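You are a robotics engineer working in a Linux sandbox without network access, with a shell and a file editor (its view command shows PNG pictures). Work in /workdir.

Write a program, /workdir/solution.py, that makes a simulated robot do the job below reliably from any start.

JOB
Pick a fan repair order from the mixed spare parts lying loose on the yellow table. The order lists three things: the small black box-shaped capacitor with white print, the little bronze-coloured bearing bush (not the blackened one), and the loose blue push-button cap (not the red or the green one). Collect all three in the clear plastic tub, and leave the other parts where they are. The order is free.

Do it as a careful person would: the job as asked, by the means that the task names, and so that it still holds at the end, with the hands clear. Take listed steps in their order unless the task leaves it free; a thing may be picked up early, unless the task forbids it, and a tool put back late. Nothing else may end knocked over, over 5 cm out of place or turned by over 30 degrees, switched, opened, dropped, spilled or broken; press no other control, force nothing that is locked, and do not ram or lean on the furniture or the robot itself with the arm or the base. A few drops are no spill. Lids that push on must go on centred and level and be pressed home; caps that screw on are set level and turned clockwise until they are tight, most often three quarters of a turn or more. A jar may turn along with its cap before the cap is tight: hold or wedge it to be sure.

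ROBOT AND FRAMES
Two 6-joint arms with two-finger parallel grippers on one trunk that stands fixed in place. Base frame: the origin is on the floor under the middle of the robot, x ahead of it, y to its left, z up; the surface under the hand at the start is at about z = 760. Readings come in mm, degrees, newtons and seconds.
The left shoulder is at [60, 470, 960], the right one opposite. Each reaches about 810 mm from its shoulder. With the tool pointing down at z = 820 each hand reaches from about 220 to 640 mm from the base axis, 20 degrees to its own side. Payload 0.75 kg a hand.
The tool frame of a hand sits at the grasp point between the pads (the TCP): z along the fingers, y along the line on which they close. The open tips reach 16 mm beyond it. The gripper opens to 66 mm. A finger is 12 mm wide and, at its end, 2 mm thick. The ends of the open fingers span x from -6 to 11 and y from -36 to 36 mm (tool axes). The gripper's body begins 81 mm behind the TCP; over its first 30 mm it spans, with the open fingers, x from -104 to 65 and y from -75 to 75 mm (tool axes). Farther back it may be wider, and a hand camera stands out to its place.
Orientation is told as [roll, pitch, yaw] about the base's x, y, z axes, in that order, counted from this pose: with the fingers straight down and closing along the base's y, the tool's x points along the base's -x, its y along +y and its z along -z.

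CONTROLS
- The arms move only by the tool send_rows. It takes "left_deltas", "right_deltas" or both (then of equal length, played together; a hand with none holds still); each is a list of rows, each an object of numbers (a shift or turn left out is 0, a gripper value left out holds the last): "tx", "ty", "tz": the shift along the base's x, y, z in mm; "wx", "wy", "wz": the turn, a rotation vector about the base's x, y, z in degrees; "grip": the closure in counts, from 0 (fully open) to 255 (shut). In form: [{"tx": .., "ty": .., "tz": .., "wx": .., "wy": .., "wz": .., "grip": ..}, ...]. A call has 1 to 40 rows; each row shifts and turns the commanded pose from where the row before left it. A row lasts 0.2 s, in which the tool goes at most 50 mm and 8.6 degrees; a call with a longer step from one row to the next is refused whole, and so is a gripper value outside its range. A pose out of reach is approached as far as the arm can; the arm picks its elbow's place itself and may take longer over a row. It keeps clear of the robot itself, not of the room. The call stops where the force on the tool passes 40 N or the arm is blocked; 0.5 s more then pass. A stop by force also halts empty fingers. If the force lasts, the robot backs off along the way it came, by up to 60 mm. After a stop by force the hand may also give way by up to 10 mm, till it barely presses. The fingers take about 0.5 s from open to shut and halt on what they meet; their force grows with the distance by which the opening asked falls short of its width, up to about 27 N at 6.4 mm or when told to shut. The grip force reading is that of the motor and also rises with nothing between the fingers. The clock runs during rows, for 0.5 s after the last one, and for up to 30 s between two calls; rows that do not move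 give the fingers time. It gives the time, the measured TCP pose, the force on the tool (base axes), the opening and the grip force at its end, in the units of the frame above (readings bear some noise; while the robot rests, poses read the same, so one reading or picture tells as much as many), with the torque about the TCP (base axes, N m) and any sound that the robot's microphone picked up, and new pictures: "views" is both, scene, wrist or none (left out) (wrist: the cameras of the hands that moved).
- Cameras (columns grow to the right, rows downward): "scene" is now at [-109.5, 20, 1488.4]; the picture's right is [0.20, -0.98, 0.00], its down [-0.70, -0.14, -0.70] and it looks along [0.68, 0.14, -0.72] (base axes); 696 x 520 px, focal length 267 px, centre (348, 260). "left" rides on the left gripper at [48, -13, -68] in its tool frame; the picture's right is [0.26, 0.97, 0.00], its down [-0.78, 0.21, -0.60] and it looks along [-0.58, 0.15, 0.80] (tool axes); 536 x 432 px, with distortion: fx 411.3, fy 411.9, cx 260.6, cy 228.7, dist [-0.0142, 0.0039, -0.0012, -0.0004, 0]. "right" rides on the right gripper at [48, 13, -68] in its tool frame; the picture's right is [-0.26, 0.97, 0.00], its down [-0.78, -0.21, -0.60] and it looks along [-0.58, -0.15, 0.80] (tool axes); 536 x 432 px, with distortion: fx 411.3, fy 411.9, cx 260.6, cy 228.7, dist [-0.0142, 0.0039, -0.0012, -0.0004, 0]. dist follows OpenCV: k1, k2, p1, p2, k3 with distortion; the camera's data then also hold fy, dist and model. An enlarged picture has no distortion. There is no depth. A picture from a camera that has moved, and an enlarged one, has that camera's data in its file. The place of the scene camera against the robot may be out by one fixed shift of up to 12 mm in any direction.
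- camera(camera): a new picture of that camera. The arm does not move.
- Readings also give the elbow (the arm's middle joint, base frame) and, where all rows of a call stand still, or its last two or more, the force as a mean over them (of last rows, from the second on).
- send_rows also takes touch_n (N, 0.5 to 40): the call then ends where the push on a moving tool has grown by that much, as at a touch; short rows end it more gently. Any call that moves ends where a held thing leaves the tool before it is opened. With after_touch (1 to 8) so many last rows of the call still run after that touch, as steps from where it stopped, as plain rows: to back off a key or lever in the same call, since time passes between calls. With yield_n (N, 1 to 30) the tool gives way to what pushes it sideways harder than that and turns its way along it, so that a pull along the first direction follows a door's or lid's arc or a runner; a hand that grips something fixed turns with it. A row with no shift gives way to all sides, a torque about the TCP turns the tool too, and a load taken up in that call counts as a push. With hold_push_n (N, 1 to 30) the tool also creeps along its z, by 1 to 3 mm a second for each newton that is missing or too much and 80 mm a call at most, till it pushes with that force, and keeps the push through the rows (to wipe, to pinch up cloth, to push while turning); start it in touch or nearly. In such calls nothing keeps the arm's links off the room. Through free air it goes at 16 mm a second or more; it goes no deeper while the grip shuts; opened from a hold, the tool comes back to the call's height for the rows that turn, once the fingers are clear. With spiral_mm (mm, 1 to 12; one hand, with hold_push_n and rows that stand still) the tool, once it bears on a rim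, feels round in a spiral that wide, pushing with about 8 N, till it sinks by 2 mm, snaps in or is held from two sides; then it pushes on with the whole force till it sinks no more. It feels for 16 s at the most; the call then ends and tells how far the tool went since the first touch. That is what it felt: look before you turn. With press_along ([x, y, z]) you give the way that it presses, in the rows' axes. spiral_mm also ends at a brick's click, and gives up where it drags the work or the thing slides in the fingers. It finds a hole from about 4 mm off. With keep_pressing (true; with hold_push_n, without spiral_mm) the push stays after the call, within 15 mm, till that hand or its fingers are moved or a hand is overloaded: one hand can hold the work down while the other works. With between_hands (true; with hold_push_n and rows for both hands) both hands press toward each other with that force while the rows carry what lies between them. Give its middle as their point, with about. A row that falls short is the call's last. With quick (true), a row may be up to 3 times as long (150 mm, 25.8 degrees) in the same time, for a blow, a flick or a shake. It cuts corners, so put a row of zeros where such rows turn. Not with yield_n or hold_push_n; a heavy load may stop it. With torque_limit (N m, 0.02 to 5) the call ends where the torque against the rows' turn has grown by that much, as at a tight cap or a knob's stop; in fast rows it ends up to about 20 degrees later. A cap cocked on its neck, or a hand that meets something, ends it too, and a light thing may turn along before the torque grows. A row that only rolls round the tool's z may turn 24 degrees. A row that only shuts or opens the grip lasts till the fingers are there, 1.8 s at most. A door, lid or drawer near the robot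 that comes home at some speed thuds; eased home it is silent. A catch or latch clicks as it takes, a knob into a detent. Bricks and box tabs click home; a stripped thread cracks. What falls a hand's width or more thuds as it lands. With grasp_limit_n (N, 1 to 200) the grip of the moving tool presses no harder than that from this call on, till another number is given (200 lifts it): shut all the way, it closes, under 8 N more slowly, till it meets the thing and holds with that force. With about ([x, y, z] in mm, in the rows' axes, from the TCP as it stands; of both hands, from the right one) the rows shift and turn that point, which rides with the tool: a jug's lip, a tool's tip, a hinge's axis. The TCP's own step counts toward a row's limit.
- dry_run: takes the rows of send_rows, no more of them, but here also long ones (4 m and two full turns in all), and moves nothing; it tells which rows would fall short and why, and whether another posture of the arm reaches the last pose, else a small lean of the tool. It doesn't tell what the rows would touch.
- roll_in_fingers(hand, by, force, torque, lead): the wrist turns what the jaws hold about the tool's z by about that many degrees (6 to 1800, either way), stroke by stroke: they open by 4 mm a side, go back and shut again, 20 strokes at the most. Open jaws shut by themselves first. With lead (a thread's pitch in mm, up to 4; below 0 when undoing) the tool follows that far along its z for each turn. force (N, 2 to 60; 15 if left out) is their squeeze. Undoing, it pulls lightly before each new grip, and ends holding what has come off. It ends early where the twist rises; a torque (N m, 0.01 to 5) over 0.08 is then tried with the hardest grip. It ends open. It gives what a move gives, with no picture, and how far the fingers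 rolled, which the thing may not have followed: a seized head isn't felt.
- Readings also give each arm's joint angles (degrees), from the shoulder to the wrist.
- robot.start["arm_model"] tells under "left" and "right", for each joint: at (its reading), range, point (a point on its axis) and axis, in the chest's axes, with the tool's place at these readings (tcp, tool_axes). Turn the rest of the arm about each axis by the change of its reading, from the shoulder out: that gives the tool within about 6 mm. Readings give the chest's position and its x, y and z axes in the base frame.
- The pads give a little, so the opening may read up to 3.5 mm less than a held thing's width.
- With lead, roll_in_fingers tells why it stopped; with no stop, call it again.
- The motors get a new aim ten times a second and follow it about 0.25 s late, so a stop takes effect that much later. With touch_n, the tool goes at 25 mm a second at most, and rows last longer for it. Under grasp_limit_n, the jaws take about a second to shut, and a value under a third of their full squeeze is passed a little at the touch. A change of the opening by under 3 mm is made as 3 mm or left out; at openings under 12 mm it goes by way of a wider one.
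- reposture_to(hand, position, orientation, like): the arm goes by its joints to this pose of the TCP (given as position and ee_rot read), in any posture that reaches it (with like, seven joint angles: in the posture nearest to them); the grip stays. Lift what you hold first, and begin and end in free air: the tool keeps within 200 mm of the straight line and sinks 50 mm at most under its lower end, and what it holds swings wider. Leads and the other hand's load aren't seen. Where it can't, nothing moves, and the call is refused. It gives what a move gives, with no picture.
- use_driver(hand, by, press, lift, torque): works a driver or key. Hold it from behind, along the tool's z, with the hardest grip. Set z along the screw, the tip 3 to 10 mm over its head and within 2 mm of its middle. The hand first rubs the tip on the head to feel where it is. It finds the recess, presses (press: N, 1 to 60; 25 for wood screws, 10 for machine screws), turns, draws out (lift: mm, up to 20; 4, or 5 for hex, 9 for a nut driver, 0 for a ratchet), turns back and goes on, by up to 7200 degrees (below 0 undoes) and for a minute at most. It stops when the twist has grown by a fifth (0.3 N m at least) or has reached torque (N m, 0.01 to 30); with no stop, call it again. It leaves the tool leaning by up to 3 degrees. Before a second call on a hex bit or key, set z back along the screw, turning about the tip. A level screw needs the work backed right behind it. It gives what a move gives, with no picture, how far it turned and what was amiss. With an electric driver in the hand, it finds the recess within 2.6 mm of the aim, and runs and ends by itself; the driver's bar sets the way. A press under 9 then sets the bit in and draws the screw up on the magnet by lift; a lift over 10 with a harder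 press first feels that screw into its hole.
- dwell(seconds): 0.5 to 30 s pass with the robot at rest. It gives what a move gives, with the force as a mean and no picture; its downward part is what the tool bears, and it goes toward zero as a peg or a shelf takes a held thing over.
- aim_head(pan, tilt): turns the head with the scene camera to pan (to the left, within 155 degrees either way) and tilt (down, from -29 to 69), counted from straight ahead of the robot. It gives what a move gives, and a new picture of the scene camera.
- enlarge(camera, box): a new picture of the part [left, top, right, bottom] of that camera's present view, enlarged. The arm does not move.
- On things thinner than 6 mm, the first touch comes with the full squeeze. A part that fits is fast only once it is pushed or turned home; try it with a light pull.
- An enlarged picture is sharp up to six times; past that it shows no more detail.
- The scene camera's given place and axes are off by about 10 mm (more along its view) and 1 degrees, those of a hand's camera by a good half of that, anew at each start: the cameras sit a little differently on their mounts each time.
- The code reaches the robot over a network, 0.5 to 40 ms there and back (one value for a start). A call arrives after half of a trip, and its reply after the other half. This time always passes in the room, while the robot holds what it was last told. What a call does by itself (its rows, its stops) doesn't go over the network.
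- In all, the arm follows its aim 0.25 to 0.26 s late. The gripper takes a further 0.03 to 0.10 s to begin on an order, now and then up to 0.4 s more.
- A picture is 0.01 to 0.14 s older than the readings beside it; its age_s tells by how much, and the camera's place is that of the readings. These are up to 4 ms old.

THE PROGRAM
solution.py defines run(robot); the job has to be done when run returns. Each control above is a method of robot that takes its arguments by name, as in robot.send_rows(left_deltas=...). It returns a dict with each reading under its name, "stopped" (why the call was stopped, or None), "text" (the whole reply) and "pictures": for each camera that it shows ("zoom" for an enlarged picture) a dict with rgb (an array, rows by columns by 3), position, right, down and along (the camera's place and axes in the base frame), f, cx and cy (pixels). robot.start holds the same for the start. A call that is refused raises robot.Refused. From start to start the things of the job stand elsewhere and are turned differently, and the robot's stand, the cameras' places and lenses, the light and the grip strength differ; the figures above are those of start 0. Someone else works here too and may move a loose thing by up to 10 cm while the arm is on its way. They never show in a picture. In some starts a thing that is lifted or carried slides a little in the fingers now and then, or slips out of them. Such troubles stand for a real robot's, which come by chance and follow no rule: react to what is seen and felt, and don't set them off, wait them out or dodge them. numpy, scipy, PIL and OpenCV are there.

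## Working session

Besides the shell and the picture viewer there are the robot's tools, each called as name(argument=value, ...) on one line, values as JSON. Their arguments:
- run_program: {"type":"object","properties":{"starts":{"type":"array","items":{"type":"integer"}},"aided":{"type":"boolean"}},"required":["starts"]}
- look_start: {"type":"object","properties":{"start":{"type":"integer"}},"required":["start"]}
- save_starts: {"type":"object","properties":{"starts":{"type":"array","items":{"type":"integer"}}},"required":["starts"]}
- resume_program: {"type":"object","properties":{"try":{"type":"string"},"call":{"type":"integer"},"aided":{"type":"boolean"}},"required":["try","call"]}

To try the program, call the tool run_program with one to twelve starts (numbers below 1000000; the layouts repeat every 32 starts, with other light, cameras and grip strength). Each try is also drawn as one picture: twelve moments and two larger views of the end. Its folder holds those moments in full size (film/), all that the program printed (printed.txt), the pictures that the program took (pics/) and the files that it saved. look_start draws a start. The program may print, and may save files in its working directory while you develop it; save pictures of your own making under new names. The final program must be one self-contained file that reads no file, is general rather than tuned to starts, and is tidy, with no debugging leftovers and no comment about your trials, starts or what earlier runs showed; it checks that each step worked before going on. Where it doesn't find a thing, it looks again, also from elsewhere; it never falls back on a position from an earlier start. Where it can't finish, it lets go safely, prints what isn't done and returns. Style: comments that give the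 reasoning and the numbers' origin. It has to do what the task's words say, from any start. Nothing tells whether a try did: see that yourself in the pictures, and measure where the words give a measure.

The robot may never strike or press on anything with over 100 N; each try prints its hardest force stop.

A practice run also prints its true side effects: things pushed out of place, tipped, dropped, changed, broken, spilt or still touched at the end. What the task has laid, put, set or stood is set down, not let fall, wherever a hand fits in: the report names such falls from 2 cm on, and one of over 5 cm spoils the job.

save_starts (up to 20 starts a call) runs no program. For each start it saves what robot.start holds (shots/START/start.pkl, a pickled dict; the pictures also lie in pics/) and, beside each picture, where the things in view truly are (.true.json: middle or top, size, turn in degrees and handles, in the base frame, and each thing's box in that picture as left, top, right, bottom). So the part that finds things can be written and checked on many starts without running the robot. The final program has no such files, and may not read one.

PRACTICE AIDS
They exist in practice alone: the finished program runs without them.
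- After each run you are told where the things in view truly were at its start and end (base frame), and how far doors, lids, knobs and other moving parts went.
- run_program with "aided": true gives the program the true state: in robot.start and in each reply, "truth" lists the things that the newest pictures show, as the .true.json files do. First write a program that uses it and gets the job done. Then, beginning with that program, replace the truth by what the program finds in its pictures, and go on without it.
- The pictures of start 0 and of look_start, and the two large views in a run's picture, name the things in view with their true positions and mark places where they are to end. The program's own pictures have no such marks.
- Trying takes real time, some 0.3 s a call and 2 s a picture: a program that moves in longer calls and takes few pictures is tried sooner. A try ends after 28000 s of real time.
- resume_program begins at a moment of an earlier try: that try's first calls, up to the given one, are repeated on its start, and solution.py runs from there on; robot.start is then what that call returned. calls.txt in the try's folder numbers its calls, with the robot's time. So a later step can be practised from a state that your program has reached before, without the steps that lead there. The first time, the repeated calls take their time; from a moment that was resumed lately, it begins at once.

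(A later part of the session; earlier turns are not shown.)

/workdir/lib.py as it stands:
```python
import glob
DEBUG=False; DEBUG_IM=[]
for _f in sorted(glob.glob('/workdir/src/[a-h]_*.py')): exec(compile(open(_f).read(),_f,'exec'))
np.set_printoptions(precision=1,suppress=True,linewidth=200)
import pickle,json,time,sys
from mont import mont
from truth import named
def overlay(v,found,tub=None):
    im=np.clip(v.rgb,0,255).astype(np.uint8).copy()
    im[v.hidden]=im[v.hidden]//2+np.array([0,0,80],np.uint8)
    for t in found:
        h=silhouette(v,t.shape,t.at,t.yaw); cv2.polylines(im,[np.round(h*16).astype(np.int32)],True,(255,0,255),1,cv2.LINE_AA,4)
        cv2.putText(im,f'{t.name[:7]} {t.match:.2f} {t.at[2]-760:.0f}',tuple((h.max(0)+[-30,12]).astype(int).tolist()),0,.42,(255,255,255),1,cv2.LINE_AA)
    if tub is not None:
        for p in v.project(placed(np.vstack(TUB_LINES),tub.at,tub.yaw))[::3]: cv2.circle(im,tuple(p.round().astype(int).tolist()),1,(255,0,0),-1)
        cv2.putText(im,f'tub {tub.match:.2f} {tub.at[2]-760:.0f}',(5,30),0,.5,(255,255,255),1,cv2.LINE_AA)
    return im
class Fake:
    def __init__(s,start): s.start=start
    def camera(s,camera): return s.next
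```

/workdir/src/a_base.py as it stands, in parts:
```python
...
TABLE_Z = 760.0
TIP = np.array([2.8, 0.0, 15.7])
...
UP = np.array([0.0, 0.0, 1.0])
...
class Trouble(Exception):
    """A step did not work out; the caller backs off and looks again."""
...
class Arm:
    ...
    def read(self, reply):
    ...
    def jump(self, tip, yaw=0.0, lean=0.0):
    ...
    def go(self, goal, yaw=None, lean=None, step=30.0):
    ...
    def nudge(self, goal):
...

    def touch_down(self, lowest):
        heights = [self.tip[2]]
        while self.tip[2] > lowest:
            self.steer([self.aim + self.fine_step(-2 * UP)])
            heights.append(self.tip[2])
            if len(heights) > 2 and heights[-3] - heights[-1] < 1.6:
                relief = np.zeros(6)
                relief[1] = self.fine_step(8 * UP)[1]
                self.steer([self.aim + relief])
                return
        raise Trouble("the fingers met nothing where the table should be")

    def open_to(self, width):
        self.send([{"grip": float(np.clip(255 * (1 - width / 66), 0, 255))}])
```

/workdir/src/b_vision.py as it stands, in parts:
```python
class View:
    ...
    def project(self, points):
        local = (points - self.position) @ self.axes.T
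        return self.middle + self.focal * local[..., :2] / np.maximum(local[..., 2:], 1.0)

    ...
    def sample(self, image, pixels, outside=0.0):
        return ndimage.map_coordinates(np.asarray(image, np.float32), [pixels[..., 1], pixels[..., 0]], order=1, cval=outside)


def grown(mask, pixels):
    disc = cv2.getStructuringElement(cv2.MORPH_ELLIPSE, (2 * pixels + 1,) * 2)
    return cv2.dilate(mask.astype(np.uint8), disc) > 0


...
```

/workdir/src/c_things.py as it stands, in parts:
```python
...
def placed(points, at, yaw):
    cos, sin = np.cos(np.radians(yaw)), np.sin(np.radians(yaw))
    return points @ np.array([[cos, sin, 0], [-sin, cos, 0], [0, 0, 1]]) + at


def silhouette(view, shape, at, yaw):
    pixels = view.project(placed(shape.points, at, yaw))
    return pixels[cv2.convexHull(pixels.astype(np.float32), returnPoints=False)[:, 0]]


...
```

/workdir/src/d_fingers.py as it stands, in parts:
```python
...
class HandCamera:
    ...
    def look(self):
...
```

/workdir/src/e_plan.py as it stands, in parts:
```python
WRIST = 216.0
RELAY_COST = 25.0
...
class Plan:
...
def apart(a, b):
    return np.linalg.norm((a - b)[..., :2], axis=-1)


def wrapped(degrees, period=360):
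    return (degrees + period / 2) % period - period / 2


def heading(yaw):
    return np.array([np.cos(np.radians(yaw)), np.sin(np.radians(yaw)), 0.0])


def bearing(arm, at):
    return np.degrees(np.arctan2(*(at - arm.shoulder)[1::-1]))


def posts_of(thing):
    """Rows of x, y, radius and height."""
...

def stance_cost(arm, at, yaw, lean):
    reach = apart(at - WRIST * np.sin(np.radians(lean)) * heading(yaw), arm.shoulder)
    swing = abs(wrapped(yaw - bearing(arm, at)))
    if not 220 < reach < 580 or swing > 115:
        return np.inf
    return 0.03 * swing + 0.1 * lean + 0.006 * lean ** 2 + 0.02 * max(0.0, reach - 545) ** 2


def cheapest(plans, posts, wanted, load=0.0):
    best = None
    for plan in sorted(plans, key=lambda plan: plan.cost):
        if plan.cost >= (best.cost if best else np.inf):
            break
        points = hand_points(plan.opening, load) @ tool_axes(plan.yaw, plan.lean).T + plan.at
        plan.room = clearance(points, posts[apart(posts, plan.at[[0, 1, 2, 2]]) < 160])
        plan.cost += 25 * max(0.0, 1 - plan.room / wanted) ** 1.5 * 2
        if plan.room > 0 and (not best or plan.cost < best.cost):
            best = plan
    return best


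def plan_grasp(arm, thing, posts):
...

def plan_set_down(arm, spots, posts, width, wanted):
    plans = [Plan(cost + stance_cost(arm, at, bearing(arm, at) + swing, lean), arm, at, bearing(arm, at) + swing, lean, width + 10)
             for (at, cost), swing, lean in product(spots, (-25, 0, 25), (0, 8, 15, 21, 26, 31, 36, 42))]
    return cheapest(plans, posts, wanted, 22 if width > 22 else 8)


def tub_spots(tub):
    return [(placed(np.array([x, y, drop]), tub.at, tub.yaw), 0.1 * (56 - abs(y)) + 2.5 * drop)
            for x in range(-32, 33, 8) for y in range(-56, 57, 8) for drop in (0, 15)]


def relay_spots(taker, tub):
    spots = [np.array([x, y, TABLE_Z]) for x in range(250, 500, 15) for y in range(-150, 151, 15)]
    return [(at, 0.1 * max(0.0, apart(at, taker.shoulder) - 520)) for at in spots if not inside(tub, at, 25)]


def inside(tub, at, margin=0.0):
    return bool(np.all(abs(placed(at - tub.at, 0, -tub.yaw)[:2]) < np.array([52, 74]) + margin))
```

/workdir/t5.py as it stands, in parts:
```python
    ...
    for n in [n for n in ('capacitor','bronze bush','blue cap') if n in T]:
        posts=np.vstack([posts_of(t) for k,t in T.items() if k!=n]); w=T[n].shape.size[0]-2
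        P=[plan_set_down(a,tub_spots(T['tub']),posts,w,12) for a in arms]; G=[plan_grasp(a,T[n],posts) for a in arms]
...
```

```bash
cd /workdir && sed -i "s/    for n in ('capacitor','bronze bush','blue cap'):/    for n in [n for n in ('capacitor','bronze bush','blue cap') if n in T]:/; s/w=T\[n\].shape.size\[0\]/w=T[n].shape.size[0]-2/" t5.py && sed -i 's/0.03 \* np.hypot(x, y) + 2.5 \* drop/0.1 * (56 - abs(y)) + 2.5 * drop/' src/e_plan.py && python3 t5.py
```

```text
 0 d=608 | r sw  21 l 0 o55 r46 > l15 r10 R560 z0 c16 | l sw   0 l 0 o33 r31 > l31 r10 R553 z0 c16 | l sw   0 l 0 o32 r50 > l21 r 6 R560 z0 c29 2.7
 1 d=669 | r sw -26 l 0 o55 r27 > l42 r 1 R554 z0 c63 | l sw   0 l 0 o32 r18 > l21 r 6 R570 z0 c41 1.8
 2 d=684 | r sw -43 l 0 o55 r50 > l42 r 8 R547 z0 c29 | l sw   0 l 0 o33 r35 > l42 r 6 R534 z0 c36 | l sw   0 l 0 o32 r34 > l26 r 3 R566 z0 c53 1.9
 3 d=471 | r sw -75 l 0 o61 r12 > l 0 r13 R466 z0 c 5 | l sw   0 l 0 o33 r23 R l 8 r11 R473 z0 c 5 | r sw   0 l 0 o32 r35 > l 0 r 5 R478 z0 c25 1.9
 4 d=603 | r sw 100 l14 o55 r50 > l15 r10 R550 z0 c12 | r sw -30 l14 o33 r15 > l26 r 8 R559 z0 c21 | r sw   0 l14 o32 r21 > l 0 r 6 R559 z0 c24 2.9
 5 d=541 | r sw -22 l 0 o55 r15 > l 0 r12 R532 z0 c 4 | r sw   0 l25 o33 r22 > l15 r 9 R521 z0 c11 | r sw  60 l 7 o32 r13 > l 0 r 7 R541 z0 c16 2.4
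 6 d=516 | r sw  24 l 0 o55 r16 > l 0 r10 R502 z0 c 7 | r sw   0 l30 o33 r14 > l 0 r12 R549 z0 c 3 | r sw   0 l 0 o32 r44 > l 0 r 5 R463 z0 c23 1.5
 7 d=609 | r sw -80 l 0 o55 r35 > l15 r10 R548 z0 c12 | l sw   0 l 0 o33 r50 > l21 r 6 R562 z0 c31 | r sw   0 l 7 o32 r25 > l31 r 5 R551 z0 c33 2.9
 8 d=583 | r sw -56 l 0 o55 r50 > l 8 r12 R548 z0 c 6 | r sw   0 l14 o32 r50 > l15 r 9 R529 z0 c11 1.4
 9 d=677 | r sw -35 l 7 o55 r26 > l42 r 3 R556 z0 c55 | l sw  30 l25 o33 r15 > l36 r 2 R553 z0 c51 | l sw   0 l14 o32 r50 > l26 r 2 R568 z0 c60 2.3
10 d=519 | r sw -89 l 0 o55 r18 > l 0 r14 R514 z0 c 4 | l sw   0 l 0 o33 r23 > l26 r 8 R543 z0 c18 | r sw   0 l 0 o32 r16 > l 8 r 8 R483 z0 c14 2.4
11 d=642 | r sw  61 l 0 o55 r16 > l26 r11 R547 z0 c14 | l sw  75 l 0 o33 r16 > l15 r 9 R560 z0 c15 | l sw   0 l 0 o32 r36 > l26 r 2 R548 z0 c47 2.8
12 d=499 | r sw  14 l 0 o55 r50 > l 0 r13 R487 z0 c 5 | r sw  15 l30 o33 r11 > l 8 r13 R502 z0 c 4 | r sw   0 l 0 o32 r43 > l 0 r 5 R508 z0 c25 1.8
13 d=637 | r sw  10 l 0 o55 r48 > l42 r 4 R554 z0 c49 | l sw   0 l 0 o32 r50 > l15 r12 R559 z0 c10 1.4
14 d=618 | r sw  71 l 0 o55 r33 > l15 r 9 R558 z0 c17 | l sw   0 l 7 o33 r20 R l31 r 9 R561 z0 c22 | r sw   0 l20 o32 r50 > l 0 r 5 R562 z0 c30 3.1
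15 d=543 | r sw -76 l 0 o55 r31 > l 0 r14 R527 z0 c 5 | r sw -15 l30 o33 r13 > l15 r12 R524 z0 c 5 | r sw  60 l 0 o32 r13 > l 8 r 7 R523 z0 c16 2.3
16 d=656 | r sw  -3 l 0 o61 r21 > l21 r 6 R560 z0 c29 | l sw   0 l 0 o33 r43 > l42 r 7 R543 z0 c31 | l sw   0 l 0 o32 r50 > l21 r 6 R576 z0 c44 2.7
17 d=647 | r sw -26 l 0 o55 r29 > l21 r 6 R570 z0 c39 | l sw   0 l 0 o33 r50 > l21 r 6 R556 z0 c29 | l sw   0 l 0 o32 r50 > l26 r 2 R555 z0 c52 3.5
18 d=609 | l sw -33 l14 o55 r38 > l15 r13 R554 z0 c10 | l sw -30 l 0 o33 r15 > l31 r 8 R553 z0 c22 | l sw   0 l 0 o32 r35 > l21 r 6 R559 z0 c28 3.0
19 d=555 | r sw -52 l 0 o61 r28 > l15 r 9 R538 z0 c12 | r sw   0 l35 o33 r26 > l 0 r16 R517 z0 c 2 | r sw   0 l14 o32 r50 > l 8 r10 R512 z0 c 9 1.5
20 d=510 | r sw -63 l 0 o55 r50 > l 0 r14 R503 z0 c 4 | r sw   0 l30 o33 r15 > l 0 r 8 R505 z0 c11 | r sw   0 l 7 o32 r19 > l15 r 9 R493 z0 c12 1.8
21 d=610 | r sw  -2 l 0 o55 r21 R l15 r 9 R546 z0 c13 | l sw   0 l 0 o33 r50 > l31 r 9 R551 z0 c17 | l sw   0 l 0 o32 r19 > l26 r 4 R556 z0 c36 3.1
22 d=508 | r sw  67 l 0 o61 r27 > l 0 r14 R500 z0 c 4 | l sw   0 l 0 o33 r32 R l15 r 9 R486 z0 c11 | r sw   0 l 0 o32 r18 > l 0 r 8 R505 z0 c13 2.6
23 d=623 | r sw -37 l 0 o55 r40 R l15 r10 R556 z0 c15 | l sw   0 l 0 o33 r20 > l31 r 9 R562 z0 c23 | l sw   0 l 0 o32 r50 > l21 r 5 R569 z0 c40 3.0
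24 d=512 | r sw -16 l 0 o55 r29 > l 0 r12 R507 z0 c 5 | l sw   0 l 0 o33 r14 > l26 r 9 R555 z0 c19 | r sw -60 l 7 o32 r12 > l15 r 8 R503 z0 c14 2.5
25 d=571 | r sw  -7 l 0 o55 r38 > l 8 r13 R549 z0 c 6 | r sw   0 l 7 o33 r31 > l 8 r10 R551 z0 c 8 | r sw   0 l 0 o32 r36 > l 8 r 7 R522 z0 c17 2.7
26 d=595 | r sw -17 l 0 o55 r36 > l 8 r11 R551 z0 c 7 | r sw   0 l 0 o32 r50 > l26 r12 R551 z0 c 9 1.4
27 d=573 | r sw -13 l 0 o55 r37 > l 8 r13 R539 z0 c 5 | r sw -15 l30 o33 r14 > l 8 r 8 R539 z0 c13 1.4
28 d=619 | r sw  78 l 0 o55 r 9 > l15 r10 R558 z0 c15 | l sw -15 l 0 o33 r16 R l31 r 9 R560 z0 c21 | l sw   0 l 0 o32 r29 R l21 r 6 R567 z0 c35 2.7
29 d=583 | r sw -83 l 0 o55 r27 > l 8 r12 R545 z0 c 6 | r sw   0 l20 o33 r50 > l21 r10 R546 z0 c11 | r sw   0 l 0 o32 r38 > l 8 r 8 R566 z0 c23 2.8
30 d=673 | r sw  -8 l 0 o55 r50 > l42 r 8 R578 z0 c49 | l sw   0 l 0 o33 r29 > l15 r 1 R569 z0 c61 | l sw   0 l 0 o32 r25 > l15 r 0 R569 z0 c64 2.4
31 d=608 | r sw -41 l 0 o55 r16 > l15 r10 R547 z0 c11 | l sw   0 l 0 o33 r16 > l15 r10 R558 z0 c14 | r sw   0 l14 o32 r50 > l31 r 6 R555 z0 c31 2.9
```

```bash
cd /workdir && python3 - <<'E'
p='src/e_plan.py'; s=open(p).read()
a=s.index("def plan_set_down"); b=s.index("def relay_spots")
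s=s[:a]+'''def plan_set_down(arm, spots, posts, width, wanted):
    plans = []
    for at, cost in spots:
        for yaw, lean in product(bearing(arm, at) + np.array([-25, 0, 25]), range(0, 51, 5)):
            plans.append(Plan(cost + stance_cost(arm, at, yaw, lean), arm, at, yaw, lean, width + 9))
    return cheapest(plans, posts, wanted, 22 if width > 22 else 8)


def tub_spots(tub):
    return [(placed(np.array([x, y, drop]), tub.at, tub.yaw), 0.1 * (56 - abs(y)) + 2 * drop)
            for x in range(-32, 33, 8) for y in range(-56, 57, 8) for drop in (0, 13)]


'''+s[b:]
s=s.replace('''def stance_cost(arm, at, yaw, lean):
    reach = apart(at - WRIST * np.sin(np.radians(lean)) * heading(yaw), arm.shoulder)
    swing = abs(wrapped(yaw - bearing(arm, at)))
''','''def stance_cost(arm, at, yaw, lean):
    x, y, _ = at - arm.shoulder
    swing = abs(wrapped(yaw - math.degrees(math.atan2(y, x))))
    back = WRIST * math.sin(math.radians(lean))
    reach = math.hypot(x - back * math.cos(math.radians(yaw)), y - back * math.sin(math.radians(yaw)))
''')
s=s.replace("25 * max(0.0, 1 - plan.room / wanted) ** 1.5 * 2","60 * max(0.0, 1 - plan.room / wanted) ** 2")
open(p,'w').write(s)
E
sed -i '1i import math' src/a_base.py
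cat > src/f_job.py <<'E'


ORDER = ("capacitor", "bronze bush", "blue cap")
CARRY = 58.0
SQUEEZE_N = 15.0


class Job:
    def __init__(self, robot):
        self.robot = robot
        self.arms = [Arm(robot, side) for side in ("left", "right")]
        self.cameras = {arm: HandCamera(robot, arm) for arm in self.arms}
        self.scene = robot.aim_head(pan=0, tilt=52)["pictures"]["scene"]
        self.things = {}
        self.clutter = np.zeros((0, 4))
        self.offset = np.zeros(3)
        self.busy = self.held = None

    def tile(self, y):
        corners = np.array([(x, y + side, z) for x in (190, 700) for side in (-240, 240) for z in (TABLE_Z, TABLE_Z + 40)])
        pixels = View(self.scene).project(corners)
        box = np.clip([pixels.min(axis=0), pixels.max(axis=0)], 0, self.scene["rgb"].shape[1::-1]).ravel()
        return View(self.robot.enlarge(camera="scene", box=box.astype(int).tolist())["pictures"]["zoom"])

    def recognise(self, views):
        found = sorted((thing for view in views for thing in find_things(view)), key=lambda thing: -thing.match)
        things = {}
        for thing in found:
            thing.at[2] = TABLE_Z
            if thing.match > 0.7 and thing.name not in things and all(apart(thing.at, other.at) > 12 for other in things.values()):
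                things[thing.name] = thing
        tub = find_tub(views, np.array([450, -100, TABLE_Z]), 400, range(0, 180, 4), cell=2)
        tub = find_tub(views, tub.at, 6, tub.yaw + np.arange(-3, 4), cell=1)
        if tub.match > 0.25:
            things["tub"] = tub
        return things

    def survey(self):
        views = [self.tile(y) for y in (-400, -100, 200)]
        self.things = self.recognise(views)
        grid = np.mgrid[190:760:10, -650:451:10, TABLE_Z:TABLE_Z + 1][..., 0].transpose(1, 2, 0)
        bare = sum(view.sample(grown(view.table, 5), view.project(grid)) for view in views) > 0
        for thing in self.things.values():
            bare |= apart(grid, thing.at) < (110 if thing.name == "tub" else thing.shape.size.sum() / 2)
        self.clutter = np.c_[grid[~bare][:, :2], np.zeros((~bare).sum()), np.full((~bare).sum(), 30)]

    def missing(self):
        return [name for name in ORDER if not ({name, "tub"} <= self.things.keys() and inside(self.things["tub"], self.things[name].at))]

    def posts(self, without):
        posts = [self.clutter]
        for name, thing in self.things.items():
            if name != without:
                give = 4 if name in ORDER and name not in self.missing() else 0
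                posts.append(posts_of(thing) - [0, 0, give, give])
        return np.vstack(posts)

    def plan_delivery(self, name, width):
        """For each arm: its way into the tub, or None where the other arm had better take over; and the cost."""
        plans = [plan_set_down(arm, tub_spots(self.things["tub"]), self.posts(name), width, 12) for arm in self.arms]
        costs = [plan.cost if plan else np.inf for plan in plans]
        if min(costs) == np.inf:
            raise Trouble("neither hand has room in the tub")
        return {arm: (plan, cost) if cost <= other + RELAY_COST else (None, other + RELAY_COST)
                for arm, plan, cost, other in zip(self.arms, plans, costs, costs[::-1])}

    def sight(self, name, expected, within):
        found = find_things(self.cameras[self.busy].look(), expected[2])
        near = [thing for thing in found if thing.name == name and apart(thing.at, expected) < within]
        if not near:
            raise Trouble(f"the {name} is not where it was")
        return max(near, key=lambda thing: thing.match)

    def confirm_surroundings(self, target):
        for name, thing in self.recognise([self.tile(target.at[1])]).items():
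            known = self.things.get(name)
            near = apart(thing.at, target.at) < (220 if name == "tub" else 120)
            if near and thing.match > (0.35 if name == "tub" else 0.85) and known and apart(thing.at, known.at) > 12:
                raise Trouble(f"the {name} has been moved")

    def pick(self, name):
        thing, posts = self.things[name], self.posts(name)
        delivery = self.plan_delivery(name, thing.shape.size[0] - 2)
        plans = [plan_grasp(arm, thing, posts) for arm in self.arms]
        plan = min(filter(None, plans), key=lambda plan: plan.cost + delivery[plan.arm][1], default=None)
        if not plan:
            raise Trouble(f"neither hand can get at the {name}")
        arm = self.busy = plan.arm
        goal = thing.at + self.offset
        arm.go(hover(plan, goal, 130), plan.yaw, plan.lean, step=45)
        arm.go(hover(plan, goal, 90))
        seen = self.sight(name, goal, 50)
        thing.shape, thing.yaw = seen.shape, seen.yaw
        plan = plan_grasp(arm, thing, posts)
        if not plan:
            raise Trouble(f"there is no room for the fingers round the {name}")
        goal = np.r_[seen.at[:2], TABLE_Z]
        arm.open_to(plan.opening)
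        arm.go(hover(plan, goal, 55), plan.yaw, plan.lean)
        goal = self.sight(name, goal, 20).at
        self.confirm_surroundings(thing)
        top = thing.shape.size[2] + 9
        arm.go(hover(plan, goal, top), step=15)
        for _ in range(4):
            goal = self.sight(name, goal, 12).at
            if apart(hover(plan, goal, top), arm.tip) < 2.5:
                break
            arm.nudge(hover(plan, goal, top))
        self.offset[:2] = (goal - thing.at)[:2]
        for _ in range(3):
            arm.nudge(goal + 8 * UP)
            arm.touch_down(goal[2] - 14)
            if arm.tip[2] > goal[2] + 9:
                raise Trouble(f"the fingers stopped above the table beside the {name}")
            if thing.shape.size[0] > 25:
                break
            goal = self.sight_beside(name, goal)
            across, along, _ = abs(placed(goal - arm.tip, 0, -plan.yaw))
            if across < 2.8 and along < 5:
                break
            arm.go(arm.tip + 12 * UP)
        arm.send([{"grip": 255}], grasp_limit_n=SQUEEZE_N)
        if not 6 < arm.width < plan.opening - 4:
            raise Trouble(f"the fingers did not close on the {name}")
        self.held = name
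        arm.go(hover(plan, np.r_[arm.tip[:2], max(arm.tip[2], TABLE_Z)], CARRY), step=20)

    def sight_beside(self, name, goal):
        arm = self.busy
        floor = arm.tip[2] - 1 - 5 * np.sin(np.radians(arm.lean))
        seen = self.sight(name, np.r_[goal[:2], floor], 12)
        ray = seen.at + seen.shape.size[2] / 2 * UP - arm.tip - arm.rot @ (self.cameras[arm].place - TIP)
        return seen.at + ray * (floor - seen.at[2]) / ray[2]

    def check_hold(self):
        if self.busy.width < 6:
            raise Trouble(f"the {self.held} has slipped out")

    def sight_tub(self, expected, within):
        yaws = self.things["tub"].yaw + np.arange(-6, 7, 2)
        tub = find_tub([self.cameras[self.busy].look()], expected, within, yaws, np.arange(-12, 13, 3))
        if tub.match < 0.4:
            raise Trouble("the tub is not where it was")
        return tub

    def deliver(self):
        arm, name, tub = self.busy, self.held, self.things["tub"]
        self.check_hold()
        plan = self.plan_delivery(name, arm.width)[arm][0]
        relay = plan is None
        if relay:
            taker = self.arms[arm is self.arms[0]]
            plan = plan_set_down(arm, relay_spots(taker, tub), self.posts(name), arm.width, 40)
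            if not plan:
                raise Trouble("there is no free spot for handing over")
        drop = plan.at[2] - TABLE_Z
        goal = plan.at + self.offset - drop * UP
        arm.go(hover(plan, goal, CARRY + 3), plan.yaw, plan.lean)
        self.check_hold()
        if not relay:
            seen = self.sight_tub(tub.at + self.offset, 35)
            goal = seen.at + (plan.at - tub.at) * [1, 1, 0]
            arm.go(hover(plan, goal, 30), step=15)
            seen = self.sight_tub(seen.at, 12)
            goal = seen.at + (plan.at - tub.at) * [1, 1, 0]
        else:
            arm.go(hover(plan, goal, 30), step=15)
        self.check_hold()
        arm.nudge(hover(plan, goal, drop + 2 if drop else 16))
        if not drop:
            arm.touch_down(goal[2] - 14)
        arm.open_to(arm.width + 9)
        self.held = None
        arm.go(hover(plan, np.r_[arm.tip[:2], goal[2]], 80), step=15)

    def stand_clear(self):
        for arm in self.arms:
            if apart(arm.tip, arm.home) > 30 or arm.tip[2] < 950:
                if arm is self.busy:
                    arm.go(np.r_[arm.tip[:2], 0] * 0.7 + arm.home * [0.3, 0.3, 0] + 930 * UP, step=45)
                    arm.go(arm.home, 0, 0, step=45)
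                arm.jump(arm.home)
            if arm.width < 60:
                arm.open_to(66)
        self.busy = None

    def back_off(self):
        arm = self.busy
        if self.held and arm.width < 6:
            self.held = None
        if not self.held and arm.squeeze > 3:
            arm.open_to(arm.width + 9)
        rise = max(TABLE_Z + CARRY + 10 - arm.tip[2], 10)
        back = -heading(arm.yaw) * np.tan(np.radians(arm.lean)) + UP
        arm.send([dict(zip(("tx", "ty", "tz"), (back * rise / 4).tolist()))] * 4)
        arm.jump(arm.tip + 10 * UP, arm.yaw, arm.lean)

    def step(self):
        if self.held:
            self.deliver()
        self.stand_clear()
        self.survey()
        missing = self.missing()
        if missing:
            visible = [name for name in missing if name in self.things]
            if not visible or "tub" not in self.things:
                raise Trouble("cannot see " + ", ".join(missing))
            self.pick(visible[0])
        return not missing


def hover(plan, goal, height):
    back = height * np.tan(np.radians(min(plan.lean, 30))) + 0.5 * np.clip(height - 55, 0, 50)
    return goal + height * UP - back * heading(plan.yaw)


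def run(robot):
    job = Job(robot)
    for _ in range(14):
        try:
            if job.step():
                print("All three parts are in the tub.")
                return
        except Trouble as trouble:
            print("Looking again:", trouble)
            if job.busy:
                job.back_off()
            if job.held:
                job.things.update(job.recognise([job.tile(y) for y in (-300, 0)]))
    print("Not done:", job.missing())
E
cat > src/z_debug.py <<'E'


# ---- debugging wrappers ----
import pickle, time
np.set_printoptions(precision=1, suppress=True, linewidth=200)
LOGF = open('log.txt', 'w'); COUNT = [0]; STATE = {}
def log(*a): print(*a, file=LOGF, flush=True)
def overlay(v, found, tub=None):
    im = np.clip(v.rgb, 0, 255).astype(np.uint8).copy()
    im[v.hidden] = im[v.hidden] // 2 + np.array([0, 0, 60], np.uint8)
    for t in found:
        h = silhouette(v, t.shape, t.at, t.yaw); cv2.polylines(im, [np.round(h * 16).astype(np.int32)], True, (255, 0, 255), 1, cv2.LINE_AA, 4)
        cv2.putText(im, f'{t.name[:7]} {t.match:.2f} {t.at[2]-760:.0f}', tuple((h.max(0) + [-30, 12]).astype(int).tolist()), 0, .45, (255, 255, 255), 1, cv2.LINE_AA)
    if tub is not None:
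        for p in v.project(placed(np.vstack(TUB_LINES), tub.at, tub.yaw))[::3]:
            if abs(p).max() < 2000: cv2.circle(im, tuple(p.round().astype(int).tolist()), 1, (255, 0, 0), -1)
        cv2.putText(im, f'tub {tub.match:.2f} {tub.at[2]-760:.0f}', (5, 30), 0, .5, (255, 255, 255), 1, cv2.LINE_AA)
    return im
def save(im, tag):
    COUNT[0] += 1; cv2.imwrite(f'o{COUNT[0]:03d}_{tag}.jpg', im[..., ::-1]); return COUNT[0]
_ft = find_things
def find_things(view, floor=TABLE_Z):
    f = _ft(view, floor); n = save(overlay(view, f), 'w' if view.hidden.any() else 's')
    log(f'   #{n}', [f'{t.name[:7]} {t.at} y{t.yaw:.0f} m{t.match:.2f}' + ('' if t.shape is KINDS[t.name][1][0] else ' ODD') for t in f]); return f
_tb = find_tub
def find_tub(views, middle, reach, *a, **k):
    t = _tb(views, middle, reach, *a, **k)
    if reach < 300: log(f'   tub {t.at} y{t.yaw:.0f} m{t.match:.2f}', save(overlay(views[0], [], t), 't') if views[0].hidden.any() else '')
    return t
def wrap(cls, name):
    f = getattr(cls, name)
    def g(self, *a, **k):
        try: return f(self, *a, **k)
        finally: log(f' {self.side[0]} {name}', *[np.round(x, 1) for x in a], '->', self.tip, 'err', (self.tip - a[0]) if a and np.ndim(a[0]) else '', f'w{self.width:.1f} sq{self.squeeze:.1f} F', self.force)
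    setattr(cls, name, g)
for n in ('go', 'nudge', 'touch_down', 'open_to', 'jump'): wrap(Arm, n)
_send = Arm.send
def send(self, rows, **o):
    try: _send(self, rows, **o)
    finally:
        if len(rows) == 1: log(f'      . {self.tip} w{self.width:.1f} F {self.force} lead {self.aim - self.q}')
Arm.send = send
_ch = cheapest
def cheapest(*a):
    p = _ch(*a)
    log('  plan', p and f'{p.arm.side} c{p.cost:.0f} at {p.at} yaw {p.yaw:.0f} lean {p.lean} open {p.opening:.0f} room {p.room:.1f}'); return p
_cal = HandCamera.calibrate
def cal(self, v):
    _cal(self, v); log('  calib', self.arm.side, self.place, round(self.trust, 2))
HandCamera.calibrate = cal
def stage(name):
    f = getattr(Job, name)
    def g(self, *a):
        log('==', name, *a)
        try: return f(self, *a)
        except Trouble as t: log('!! TROUBLE', t); raise
    setattr(Job, name, g)
for n in ('pick', 'deliver', 'survey', 'back_off', 'stand_clear'): stage(n)
E
cat > build.sh <<'E'
cd /workdir; cat src/[a-h]_*.py > solution.py; [ "$1" = clean ] || cat src/z_debug.py >> solution.py; python3 -c "import ast;ast.parse(open('solution.py').read())"
E
sh build.sh; python3 t5.py | tail -5
```

```text
27 d=573 | r sw -13 l 0 o55 r37 > l 5 r13 R543 z0 c 5 | r sw -15 l30 o33 r14 > l15 r 9 R549 z0 c 9 1.3
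28 d=619 | r sw  78 l 0 o55 r 9 > l15 r10 R558 z0 c13 | l sw -15 l 0 o33 r16 R l30 r10 R563 z0 c19 | l sw   0 l 0 o32 r29 R l20 r 6 R570 z0 c34 3.1
29 d=583 | r sw -83 l 0 o55 r27 > l 5 r13 R549 z0 c 6 | r sw   0 l20 o33 r50 > l20 r12 R549 z0 c 7 | r sw   0 l 0 o32 r38 > l10 r 6 R559 z0 c22 3.0
30 d=673 | r sw  -8 l 0 o55 r50 > l50 r 9 R557 z0 c33 | l sw   0 l 0 o33 r29 > l20 r 5 R559 z0 c29 | l sw   0 l 0 o32 r25 > l25 r 4 R544 z13 c61 2.4
31 d=608 | r sw -41 l 0 o55 r16 > l15 r10 R547 z0 c 9 | l sw   0 l 0 o33 r16 > l15 r 9 R553 z0 c11 | r sw   0 l14 o32 r50 > l30 r 6 R563 z0 c32 2.9
```

run_program(starts=[0])

```text
start 0: the program ran to its end; ended at 127 s after 130 calls; force stops 0; side effects: none; picture: runs/007_start0/film.png
truly, at the start (base frame, mm): run capacitor middle [439.0, -142.0, 767.0], turned 152.0 degrees; parts tub middle [460.0, 12.0, 780.0], turned 90.0 degrees; bronze bearing bush middle [341.0, 104.0, 765.0], turned -48.0 degrees; spare key cap middle [276.0, -24.0, 769.0], turned -92.0 degrees; spare key cap middle [305.0, -120.0, 769.0], turned -90.0 degrees; blackened worn bush middle [325.0, 180.0, 765.0], turned -90.0 degrees; spare key cap middle [445.0, -240.0, 769.0], turned -90.0 degrees; guard nut middle [480.0, 200.0, 766.0], turned -90.0 degrees; spinner knob middle [440.0, -350.0, 773.0], turned -90.0 degrees; left table drawer middle [440.0, 165.0, 658.0], slid to 0.0 (shut 0.0, open 340.0); socket switch middle [595.0, 372.0, 794.0], turned to -12.0 degrees (shut -12.0, open 12.0); right table drawer middle [440.0, -380.0, 658.0], slid to 0.0 (shut 0.0, open 340.0)
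truly, at the end (base frame, mm): run capacitor middle [444.0, -8.0, 771.0], turned 159.0 degrees; parts tub middle [461.0, 11.0, 780.0], turned 90.0 degrees; bronze bearing bush middle [496.0, 2.0, 769.0], turned -16.0 degrees; spare key cap middle [429.0, 31.0, 773.0], turned -101.0 degrees; spinner knob middle [440.0, -350.0, 773.0], turned -90.0 degrees; spare key cap middle [445.0, -240.0, 769.0], turned -90.0 degrees; blackened worn bush middle [325.0, 180.0, 765.0], turned -90.0 degrees; socket switch middle [595.0, 372.0, 794.0], turned to -12.0 degrees (shut -12.0, open 12.0); guard nut middle [480.0, 200.0, 766.0], turned -90.0 degrees; right table drawer middle [440.0, -380.0, 658.0], slid to 0.0 (shut 0.0, open 340.0); ring clasp middle [635.0, -555.0, 764.0], turned to 50.0 degrees (shut 0.0, open 70.0); left table drawer middle [440.0, 165.0, 658.0], slid to 0.0 (shut 0.0, open 340.0)
truly, parts that move: left table drawer slides from 0 (shut) to 340 (open) mm: 0 at the start, 0 to 0 on the way, 0 at the end; socket switch turns from -12 (shut) to 12 (open) degrees: -12 at the start, -12 to -12 on the way, -12 at the end; right table drawer slides from 0 (shut) to 340 (open) mm: 0 at the start, 0 to 0 on the way, 0 at the end; ring clasp turns from 0 (shut) to 70 (open) degrees: 50 at the start, 50 to 50 on the way, 50 at the end; tilt knob turns from -180 (shut) to 90 (open) degrees: -0 at the start, -0 to -0 on the way, -0 at the end; high speed button slides from 0 (shut) to 7 (open) mm: -0 at the start, -0 to -0 on the way, -0 at the end; fan motor turns from -15 (shut) to 23 (open) degrees: 20.2 at the start, 20.2 to 20.2 on the way, 20.2 at the end
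All three parts are in the tub.
```

```bash
cd /workdir && cut -c1-200 runs/007_start0/log.txt | head -150
```

```text
  calib left [ 50.6 -10.6 -66.6] 0.93
  calib right [ 51.9  13.4 -62.7] 0.89
== stand_clear
 l jump [330. 400. 990.] -> [330.8 397.8 982.9] err [ 0.8 -2.2 -7.1] w66.0 sq0.1 F [14.  -4.7  3.5]
 r jump [ 330. -400.  990.] -> [ 330.6 -398.4  982.7] err [ 0.6  1.6 -7.3] w66.0 sq0.1 F [14.8  4.1  4.4]
== survey
   #1 ['green c [ 451.  -228.7  758. ] y0 m0.84', 'capacit [ 446.7 -130.1  760.5] y58 m0.61', 'knob [ 446.7 -337.   757.7] y0 m0.93']
   #2 ['red cap [ 310.7 -112.4  758.6] y0 m0.84', 'blue ca [278.1 -17.3 762.5] y0 m0.95', 'green c [ 450.9 -228.6  758.2] y0 m0.85', 'bronze  [340.2 109.9 759.6] y0 m0.87', 'capacit [ 442.5 -127.6  76
   #3 ['blue ca [278.2 -17.3 762.6] y0 m0.94', 'bronze  [339.6 109.7 760.6] y0 m0.89', 'blacken [325.4 185.7 757.4] y0 m0.80', 'guard n [477.8 207.4 756.4] y0 m0.92']
   tub [459.  21. 760.] y91 m0.51 
== pick capacitor
  plan left c7 at [442.9  28.7 760. ] yaw -74 lean 10 open 44 room 12.0
  plan right c19 at [443.1  12.7 760. ] yaw 77 lean 15 open 44 room 9.6
  plan None
  plan right c1 at [ 442.5 -127.6  760. ] yaw 63 lean 0 open 55 room 40.0
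 r go [ 431.1 -149.9  890. ] 62.9 0 -> [ 430.  -151.2  889.4] err [-1.2 -1.4 -0.6] w66.0 sq0.1 F [-15.8 -13.4  -3.2]
 r go [ 434.6 -143.2  850. ] -> [ 433.3 -144.3  850.1] err [-1.3 -1.1  0.1] w66.0 sq0.1 F [3.3 1.2 5.8]
  calib right [ 51.8  13.7 -62.7] 1.0
   #4 ['capacit [464.8 157.8 762.5] y118 m0.72', 'capacit [ 444.  -142.   759.6] y155 m0.94']
  plan right c1 at [ 442.5 -127.6  760. ] yaw 65 lean 0 open 55 room 41.4
      . [ 432.7 -143.9  848.3] w55.1 F [-1.2 -2.4  4.4] lead [ 0.   0.  -0.4  0.2 -0.  -0.1]
 r open_to 55.0 -> [ 432.7 -143.9  848.3] err  w55.1 sq0.0 F [-1.2 -2.4  4.4]
 r go [ 444. -142.  815.] 65.2 0 -> [ 442.3 -140.9  815.7] err [-1.7  1.2  0.7] w55.1 sq0.1 F [-15.4 -13.3   2. ]
   #5 ['capacit [ 443.3 -140.7  758.5] y156 m0.95']
   #6 ['red cap [ 310.7 -112.4  759. ] y0 m0.88', 'blue ca [278.  -17.3 762.6] y0 m0.94', 'green c [ 451.3 -228.9  757.3] y0 m0.81', 'bronze  [339.6 109.9 760.3] y0 m0.90', 'knob [ 446.5 -337.   758.5
   tub [459.  21. 760.] y91 m0.53 
 r go [ 443.3 -140.7  782.5] -> [ 442.3 -140.5  781.8] err [-1.   0.2 -0.7] w55.1 sq0.0 F [3.5 4.9 6. ]
   #7 ['capacit [ 443.1 -138.6  756.1] y156 m0.96']
      . [ 442.9 -138.8  763.3] w55.1 F [2.  0.3 6.2] lead [ 0.1 -0.2 -0.1 -0.1 -0.2  0.1]
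 r nudge [ 443.1 -138.6  764.1] -> [ 442.9 -138.8  763.3] err [-0.2 -0.2 -0.8] w55.1 sq0.1 F [2.  0.3 6.2]
      . [ 442.7 -138.9  760.6] w55.1 F [ 1.  -0.3  6.1] lead [ 0.1 -0.2 -0.2 -0.1 -0.1  0.1]
      . [ 442.8 -138.6  760. ] w55.1 F [0.6 0.  8.1] lead [ 0.1 -0.1 -0.1 -0.1 -0.2  0. ]
      . [ 443.1 -138.6  759.9] w54.9 F [ 3.4  3.2 11.9] lead [ 0.1  0.2 -0.2 -0.  -0.3 -0.2]
      . [ 443.1 -138.5  759.9] w54.6 F [-5.7 -5.7  4.1] lead [ 0.  -0.7 -0.1  0.1 -0.3 -0.3]
 r touch_down 742.1 -> [ 443.1 -138.5  759.9] err  w54.6 sq0.1 F [-5.7 -5.7  4.1]
      . [ 443.2 -138.1  759.9] w36.4 F [-12.2  -9.4   1.9] lead [ 0.  -0.7 -0.1  0.1 -0.3 -0.1]
 r go [ 442.6 -139.4  818. ] -> [ 442.7 -139.2  815.4] err [ 0.1  0.3 -2.6] w36.4 sq13.2 F [-2.7 -1.  -8.5]
== deliver
  plan left c7 at [442.9  28.7 760. ] yaw -74 lean 10 open 45 room 11.3
  plan right c19 at [443.1  12.7 760. ] yaw 77 lean 15 open 45 room 9.6
 r go [439.2 -17.  821. ] 76.6 15 -> [440.6 -18.1 818.8] err [ 1.3 -1.  -2.2] w36.4 sq13.2 F [-15.9 -18.    1.9]
   tub [459.6  11.6 760. ] y93 m0.54 8
 r go [441.9  -4.5 790. ] -> [441.3  -5.5 787.8] err [-0.6 -1.  -2.2] w36.4 sq13.1 F [-16.7 -19.5   2.4]
   tub [459.6  13.1 757. ] y91 m0.59 9
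      . [442.9   2.1 772.1] w36.4 F [-15.3 -19.1   4.2] lead [ 0.1 -0.8  0.   0.1 -1.1 -0.2]
      . [442.    1.3 771.2] w36.4 F [-0.7 -2.3  1.7] lead [-0.2 -0.9  0.1  0.1  0.3 -0.1]
      . [441.5   0.6 770.9] w36.4 F [-4.1 -3.9  2.2] lead [-0.3 -0.9  0.1  0.1  0.1 -0.1]
      . [443.4  -0.8 770.8] w36.4 F [-5.7 -5.2  3.1] lead [-0.2 -0.9  0.1  0.1 -0.5 -0.2]
 r nudge [442.7   0.6 773. ] -> [443.4  -0.8 770.8] err [ 0.6 -1.4 -2.2] w36.4 sq12.6 F [-5.7 -5.2  3.1]
      . [443.4  -0.7 770.8] w36.4 F [-10.1 -10.5   4. ] lead [-0.2 -0.7 -0.   0.1 -0.5 -0.2]
      . [443.3  -0.9 769.3] w36.4 F [-5.4 -6.   4.8] lead [-0.1 -0.7  0.2  0.  -0.8 -0.1]
      . [444.   -0.2 769.3] w36.4 F [3.8 4.3 0.9] lead [-0.1 -1.5  0.2  0.  -0.5  0.1]
 r touch_down 743.0 -> [444.   -0.2 769.3] err  w36.4 sq13.2 F [3.8 4.3 0.9]
      . [444.2   0.  769.3] w45.5 F [4.4 5.3 0.3] lead [-0.1 -1.5  0.2 -0.1 -0.5  0.1]
 r open_to 45.4 -> [444.2   0.  769.3] err  w45.5 sq0.1 F [4.4 5.3 0.3]
 r go [436.3 -33.  837. ] -> [435.6 -33.1 835.4] err [-0.7 -0.1 -1.6] w45.5 sq0.1 F [17.2 19.6 -4.8]
== stand_clear
 r go [ 403.9 -143.2  930. ] -> [ 403.8 -143.2  928.9] err [-0.2  0.  -1.1] w45.5 sq0.0 F [14.1 12.9 -2.1]
 r go [ 330. -400.  990.] 0 0 -> [ 330.4 -399.8  990.8] err [0.4 0.2 0.8] w45.5 sq0.0 F [13.6  3.8  2.3]
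 r jump [ 330. -400.  990.] -> [ 329.9 -400.1  990. ] err [-0.1 -0.1  0. ] w45.5 sq0.1 F [ 0.4 -0.7  4.7]
      . [ 329.8 -400.1  989.8] w66.0 F [ 0.3 -1.2  4.3] lead [ 0.1 -0.  -0.  -0.1 -0.   0. ]
 r open_to 66 -> [ 329.8 -400.1  989.8] err  w66.0 sq0.1 F [ 0.3 -1.2  4.3]
== survey
   #10 ['green c [ 451.  -228.6  758. ] y0 m0.85', 'knob [ 446.6 -336.9  757.8] y0 m0.93']
   #11 ['red cap [ 311.  -112.5  758.3] y0 m0.86', 'blue ca [278.1 -17.3 762.6] y0 m0.97', 'green c [ 450.9 -228.6  758. ] y0 m0.85', 'bronze  [340.  109.9 759.9] y0 m0.88', 'capacit [445.2   4.5 761.
   #12 ['blue ca [278.3 -17.4 762.4] y0 m0.94', 'bronze  [339.6 109.7 760.7] y0 m0.90', 'blacken [325.4 185.7 757.3] y0 m0.79', 'capacit [445.8   6.1 761.7] y160 m0.87', 'guard n [477.8 207.5 756.4] y
   tub [459.  21. 760.] y91 m0.51 
== pick bronze bush
  plan left c13 at [507.3   5.8 760. ] yaw -21 lean 30 open 22 room 9.6
  plan right c26 at [490.7  37.6 760. ] yaw 25 lean 30 open 22 room 9.4
  plan left c0 at [339.6 109.7 760. ] yaw -52 lean 0 open 33 room 28.9
  plan right c12 at [339.6 109.7 760. ] yaw 64 lean 25 open 33 room 10.8
 l go [324.8 118.5 890. ] -52.2 0 -> [324.5 120.2 889.1] err [-0.3  1.6 -0.9] w66.0 sq0.1 F [-10.   13.7  -1.9]
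 l go [329.4 112.6 850. ] -> [328.8 112.3 850.4] err [-0.6 -0.4  0.4] w66.0 sq0.1 F [ 1.9 -1.9  5.7]
   #13 ['bronze  [338.9 104.8 761.1] y0 m0.95', 'capacit [439.3   0.4 765.5] y159 m0.93']
  plan left c0 at [339.6 109.7 760. ] yaw -52 lean 0 open 33 room 28.9
      . [328.8 111.7 848.8] w33.0 F [ 2.  -2.5  6.1] lead [ 0.  -0.3  0.2 -0.  -0.2  0. ]
 l open_to 33.0 -> [328.8 111.7 848.8] err  w33.0 sq0.0 F [ 2.  -2.5  6.1]
 l go [338.9 104.8 815. ] -52.2 0 -> [338.8 104.4 814.1] err [-0.1 -0.4 -0.9] w33.0 sq0.0 F [-10.5  12.8   2.5]
   #14 ['bronze  [340.8 104.4 758.2] y0 m0.95', 'capacit [439.    3.  766.4] y158 m0.91']
   #15 ['red cap [ 310.9 -112.5  758.9] y0 m0.87', 'blue ca [278.  -17.4 762.7] y0 m0.93', 'bronze  [339.3 109.8 761.2] y0 m0.94', 'blacken [325.4 185.6 757.2] y0 m0.74', 'capacit [445.4   5.  761.6] 
   tub [459.  21. 760.] y91 m0.52 
 l go [340.8 104.4 778.2] -> [341.3 104.  777.7] err [ 0.4 -0.4 -0.5] w33.0 sq0.1 F [ 2.9 -4.7  6.3]
   #16 ['bronze  [341.  105.4 759.6] y0 m0.96']
      . [340.6 106.1 766.4] w33.0 F [ 1.8 -4.8  5.3] lead [-0.1  0.  -0.  -0.1  0.1 -0. ]
 l nudge [341.  105.4 767.6] -> [340.6 106.1 766.4] err [-0.4  0.7 -1.2] w33.0 sq0.1 F [ 1.8 -4.8  5.3]
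      . [340.  107.5 763.5] w33.0 F [-1.8  2.7  3.6] lead [-0.1 -0.1 -0.  -0.1 -0.2  0. ]
      . [340.  107.4 762.4] w33.0 F [ 2.7 -3.7  5.5] lead [-0.1  0.  -0.  -0.1 -0.3  0. ]
      . [340.  107.4 759.7] w33.0 F [-0.2 -0.3  9.7] lead [-0.1 -0.1  0.1 -0.1 -0.3  0. ]
      . [340.  107.4 759.5] w33.0 F [ 1.5 -3.5 12.1] lead [-0.1  0.2 -0.  -0.1 -0.4  0.1]
      . [340.1 107.4 759.5] w33.0 F [-1.   2.3 15.1] lead [-0.1  0.4 -0.  -0.1 -0.6  0.2]
      . [340.1 107.3 759.5] w33.0 F [ 5.1 -4.8 11.8] lead [-0.  -0.6 -0.  -0.2 -0.6  0.5]
 l touch_down 745.6 -> [340.1 107.3 759.5] err  w33.0 sq0.1 F [ 5.1 -4.8 11.8]
   #17 ['bronze  [340.4 106.6 762.2] y0 m0.94']
      . [338.7 109.7 768.5] w33.0 F [ 11.9 -14.2  -7.3] lead [ 0.  -2.6 -0.2 -0.1  0.3  0.1]
 l go [340.1 107.3 771.5] -> [338.7 109.7 768.5] err [-1.4  2.4 -3. ] w33.0 sq0.0 F [ 11.9 -14.2  -7.3]
      . [341.6 106.8 767. ] w33.0 F [-1.1  2.2  4.7] lead [ 0.1  0.1 -0.5  0.  -0.4  0. ]
      . [341.5 106.1 764. ] w33.0 F [-5.7  7.3  3.8] lead [ 0.2 -0.2 -0.5 -0.1 -0.4  0.1]
      . [343.  104.4 764.2] w33.0 F [-2.5  5.7  4.9] lead [ 0.2 -0.2 -0.5  0.  -0.2 -0.1]
      . [341.3 106.2 763.3] w33.0 F [-8.9 13.4  3.4] lead [ 0.2 -0.4 -0.4  0.  -0.1 -0.1]
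 l nudge [342.2 105.  766.5] -> [341.3 106.2 763.3] err [-0.8  1.1 -3.3] w33.0 sq0.0 F [-8.9 13.4  3.4]
      . [341.  106.7 762.7] w33.0 F [-6.8  8.6  5.9] lead [ 0.2 -0.2 -0.4  0.  -0.5 -0.1]
      . [341.3 106.3 761.1] w33.0 F [-4.4  6.4  5.5] lead [ 0.2 -0.2 -0.4  0.  -0.4 -0.1]
      . [341.2 106.2 759.8] w33.0 F [-4.4  6.9  7.3] lead [ 0.2 -0.1 -0.4  0.  -0.5 -0.2]
      . [341.2 106.2 759.7] w32.8 F [-1.5  4.4 10.6] lead [ 0.2  0.2 -0.4  0.  -0.7 -0.2]
      . [341.2 106.  759.8] w33.0 F [-2.5  4.7  6.2] lead [ 0.1 -0.8 -0.3  0.  -0.7  0.1]
 l touch_down 744.5 -> [341.2 106.  759.8] err  w33.0 sq0.1 F [-2.5  4.7  6.2]
   #18 ['bronze  [340.2 106.7 762.6] y0 m0.95']
      . [342.2 104.8 759.8] w13.8 F [1.  0.7 2. ] lead [ 0.1 -0.8 -0.4  0.2 -0.2 -0.1]
 l go [341.3 106.  818. ] -> [341.4 105.5 815.5] err [ 0.1 -0.5 -2.5] w13.8 sq14.2 F [-1.7  1.5 -9. ]
== deliver
  plan left c13 at [507.3   5.8 760. ] yaw -21 lean 30 open 23 room 9.6
  plan right c26 at [490.7  37.6 760. ] yaw 25 lean 30 open 23 room 9.6
 l go [473.   15.3 821. ] -21.1 30 -> [472.9  15.9 818.8] err [-0.2  0.6 -2.2] w13.8 sq13.7 F [-12.2  16.7   3.3]
   tub [458.9  15.2 763. ] y89 m0.62 19
 l go [491.    6.3 793. ] -> [490.2   7.9 791. ] err [-0.9  1.6 -2. ] w13.8 sq13.8 F [-15.7  19.5   3.1]
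   tub [460.4  16.7 760. ] y87 m0.56 20
      . [500.7   4.4 777.8] w13.8 F [-8.6  9.7  6.1] lead [-0.1 -0.2 -0.6 -0.1 -0.6  0. ]
      . [499.3   6.8 772.8] w13.8 F [-15.6  18.5   4.1] lead [-0.1 -0.3 -0.6 -0.2 -0.1  0.1]
      . [499.6   7.2 769.1] w13.8 F [-12.1  15.7   5.1] lead [-0.1 -0.5 -0.4 -0.  -0.9 -0.2]
      . [500.4   4.8 767.2] w13.8 F [-11.3  14.    6.3] lead [-0.1 -0.3 -0.4  0.  -0.6 -0.2]
 l nudge [500.1   4.9 776. ] -> [500.4   4.8 767.2] err [ 0.3 -0.  -8.8] w13.8 sq14.6 F [-11.3  14.    6.3]
      . [500.6   3.9 767.3] w13.8 F [-7.5  9.3  6.3] lead [-0.1 -0.1 -0.5  0.1 -0.5 -0.3]
      . [501.2   3.3 767.3] w13.8 F [-5.2  6.8  8. ] lead [-0.1  0.  -0.4  0.2 -0.4 -0.4]
      . [501.7   3.  767.6] w13.8 F [-6.5  9.4  3.6] lead [-0.1 -0.8 -0.3  0.3 -0.4 -0.4]
 l touch_down 746.0 -> [501.7   3.  767.6] err  w13.8 sq14.3 F [-6.5  9.4  3.6]
      . [501.3   4.  767.3] w22.9 F [-11.   13.    1.2] lead [-0.1 -0.9 -0.3  0.1 -0.8 -0.4]
 l open_to 22.8 -> [501.3   4.  767.3] err  w22.9 sq0.1 F [-11.   13.    1.2]
 l go [446.5  25.1 840. ] -> [447.2  25.1 839. ] err [ 0.7 -0.  -1. ] w22.9 sq0.0 F [ 12.7 -16.1  -7.1]
== stand_clear
 l go [412.  137.5 930. ] -> [412.6 135.8 931.3] err [ 0.5 -1.8  1.3] w22.9 sq0.1 F [ 10.  -13.4  -2.3]
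 l go [330. 400. 990.] 0 0 -> [329.8 399.3 989.4] err [-0.2 -0.7 -0.6] w22.9 sq0.0 F [ 1.3 -1.9 -9.1]
 l jump [330. 400. 990.] -> [329.7 399.8 989.5] err [-0.3 -0.2 -0.5] w22.9 sq0.0 F [-1.3  0.   1.2]
      . [329.6 399.9 989.3] w66.0 F [ 0.6 -0.5  3.6] lead [-0.1 -0.  -0.1  0.1  0.  -0. ]
 l open_to 66 -> [329.6 399.9 989.3] err  w66.0 sq0.1 F [ 0.6 -0.5  3.6]
== survey
   #21 ['green c [ 451.  -228.6  758.1] y0 m0.84', 'knob [ 446.7 -337.   757.6] y0 m0.93']
   #22 ['red cap [ 310.9 -112.5  758.4] y0 m0.86', 'blue ca [278.1 -17.3 762.6] y0 m0.97', 'green c [ 450.8 -228.7  758.2] y0 m0.85', 'bronze  [497.5  12.7 758.6] y0 m0.81', 'knob [ 447.  -337.3  757.
   #23 ['blue ca [278.1 -17.4 762.6] y0 m0.94', 'bronze  [497.1  12.7 759.1] y0 m0.83', 'blacken [325.4 185.7 757.3] y0 m0.79', 'knob [445.9   3.6 758.2] y0 m0.88', 'guard n [477.8 207.4 756.4] y0 m0.
   tub [459.  21. 760.] y91 m0.51 
== pick blue cap
  plan left c15 at [426.6  44.4 760. ] yaw -74 lean 0 open 21 room 8.0
  plan right c34 at [426.4  52.4 760. ] yaw 80 lean 20 open 21 room 6.7
  plan left c0 at [278.1 -17.3 760. ] yaw -66 lean 0 open 32 room 26.0
  plan right c0 at [278.1 -17.3 760. ] yaw 64 lean 0 open 32 room 26.0
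 l go [269.3   1.3 890. ] -65.9 0 -> [267.8   2.8 888.6] err [-1.5  1.6 -1.4] w66.0 sq0.0 F [-9.1 19.9 -3.8]
 l go [272.4  -5.6 850. ] -> [271.8  -6.7 848.8] err [-0.6 -1.2 -1.2] w66.0 sq0.1 F [-4.5  9.1  2.1]
   #24 ['red cap [ 303.7 -120.3  759.6] y0 m0.88', 'blue ca [275.1 -24.  761.2] y0 m0.93', 'blacken [426.5   7.4 764.4] y0 m0.66', 'capacit [232.5 -17.2 796.2] y90 m0.86 ODD']
  plan left c0 at [278.1 -17.3 760. ] yaw -66 lean 0 open 32 room 26.0
      . [271.9  -7.6 847.8] w32.0 F [-2.5  3.6  2.7] lead [-0.1 -0.5 -0.6 -0.  -0.1 -0.1]
```

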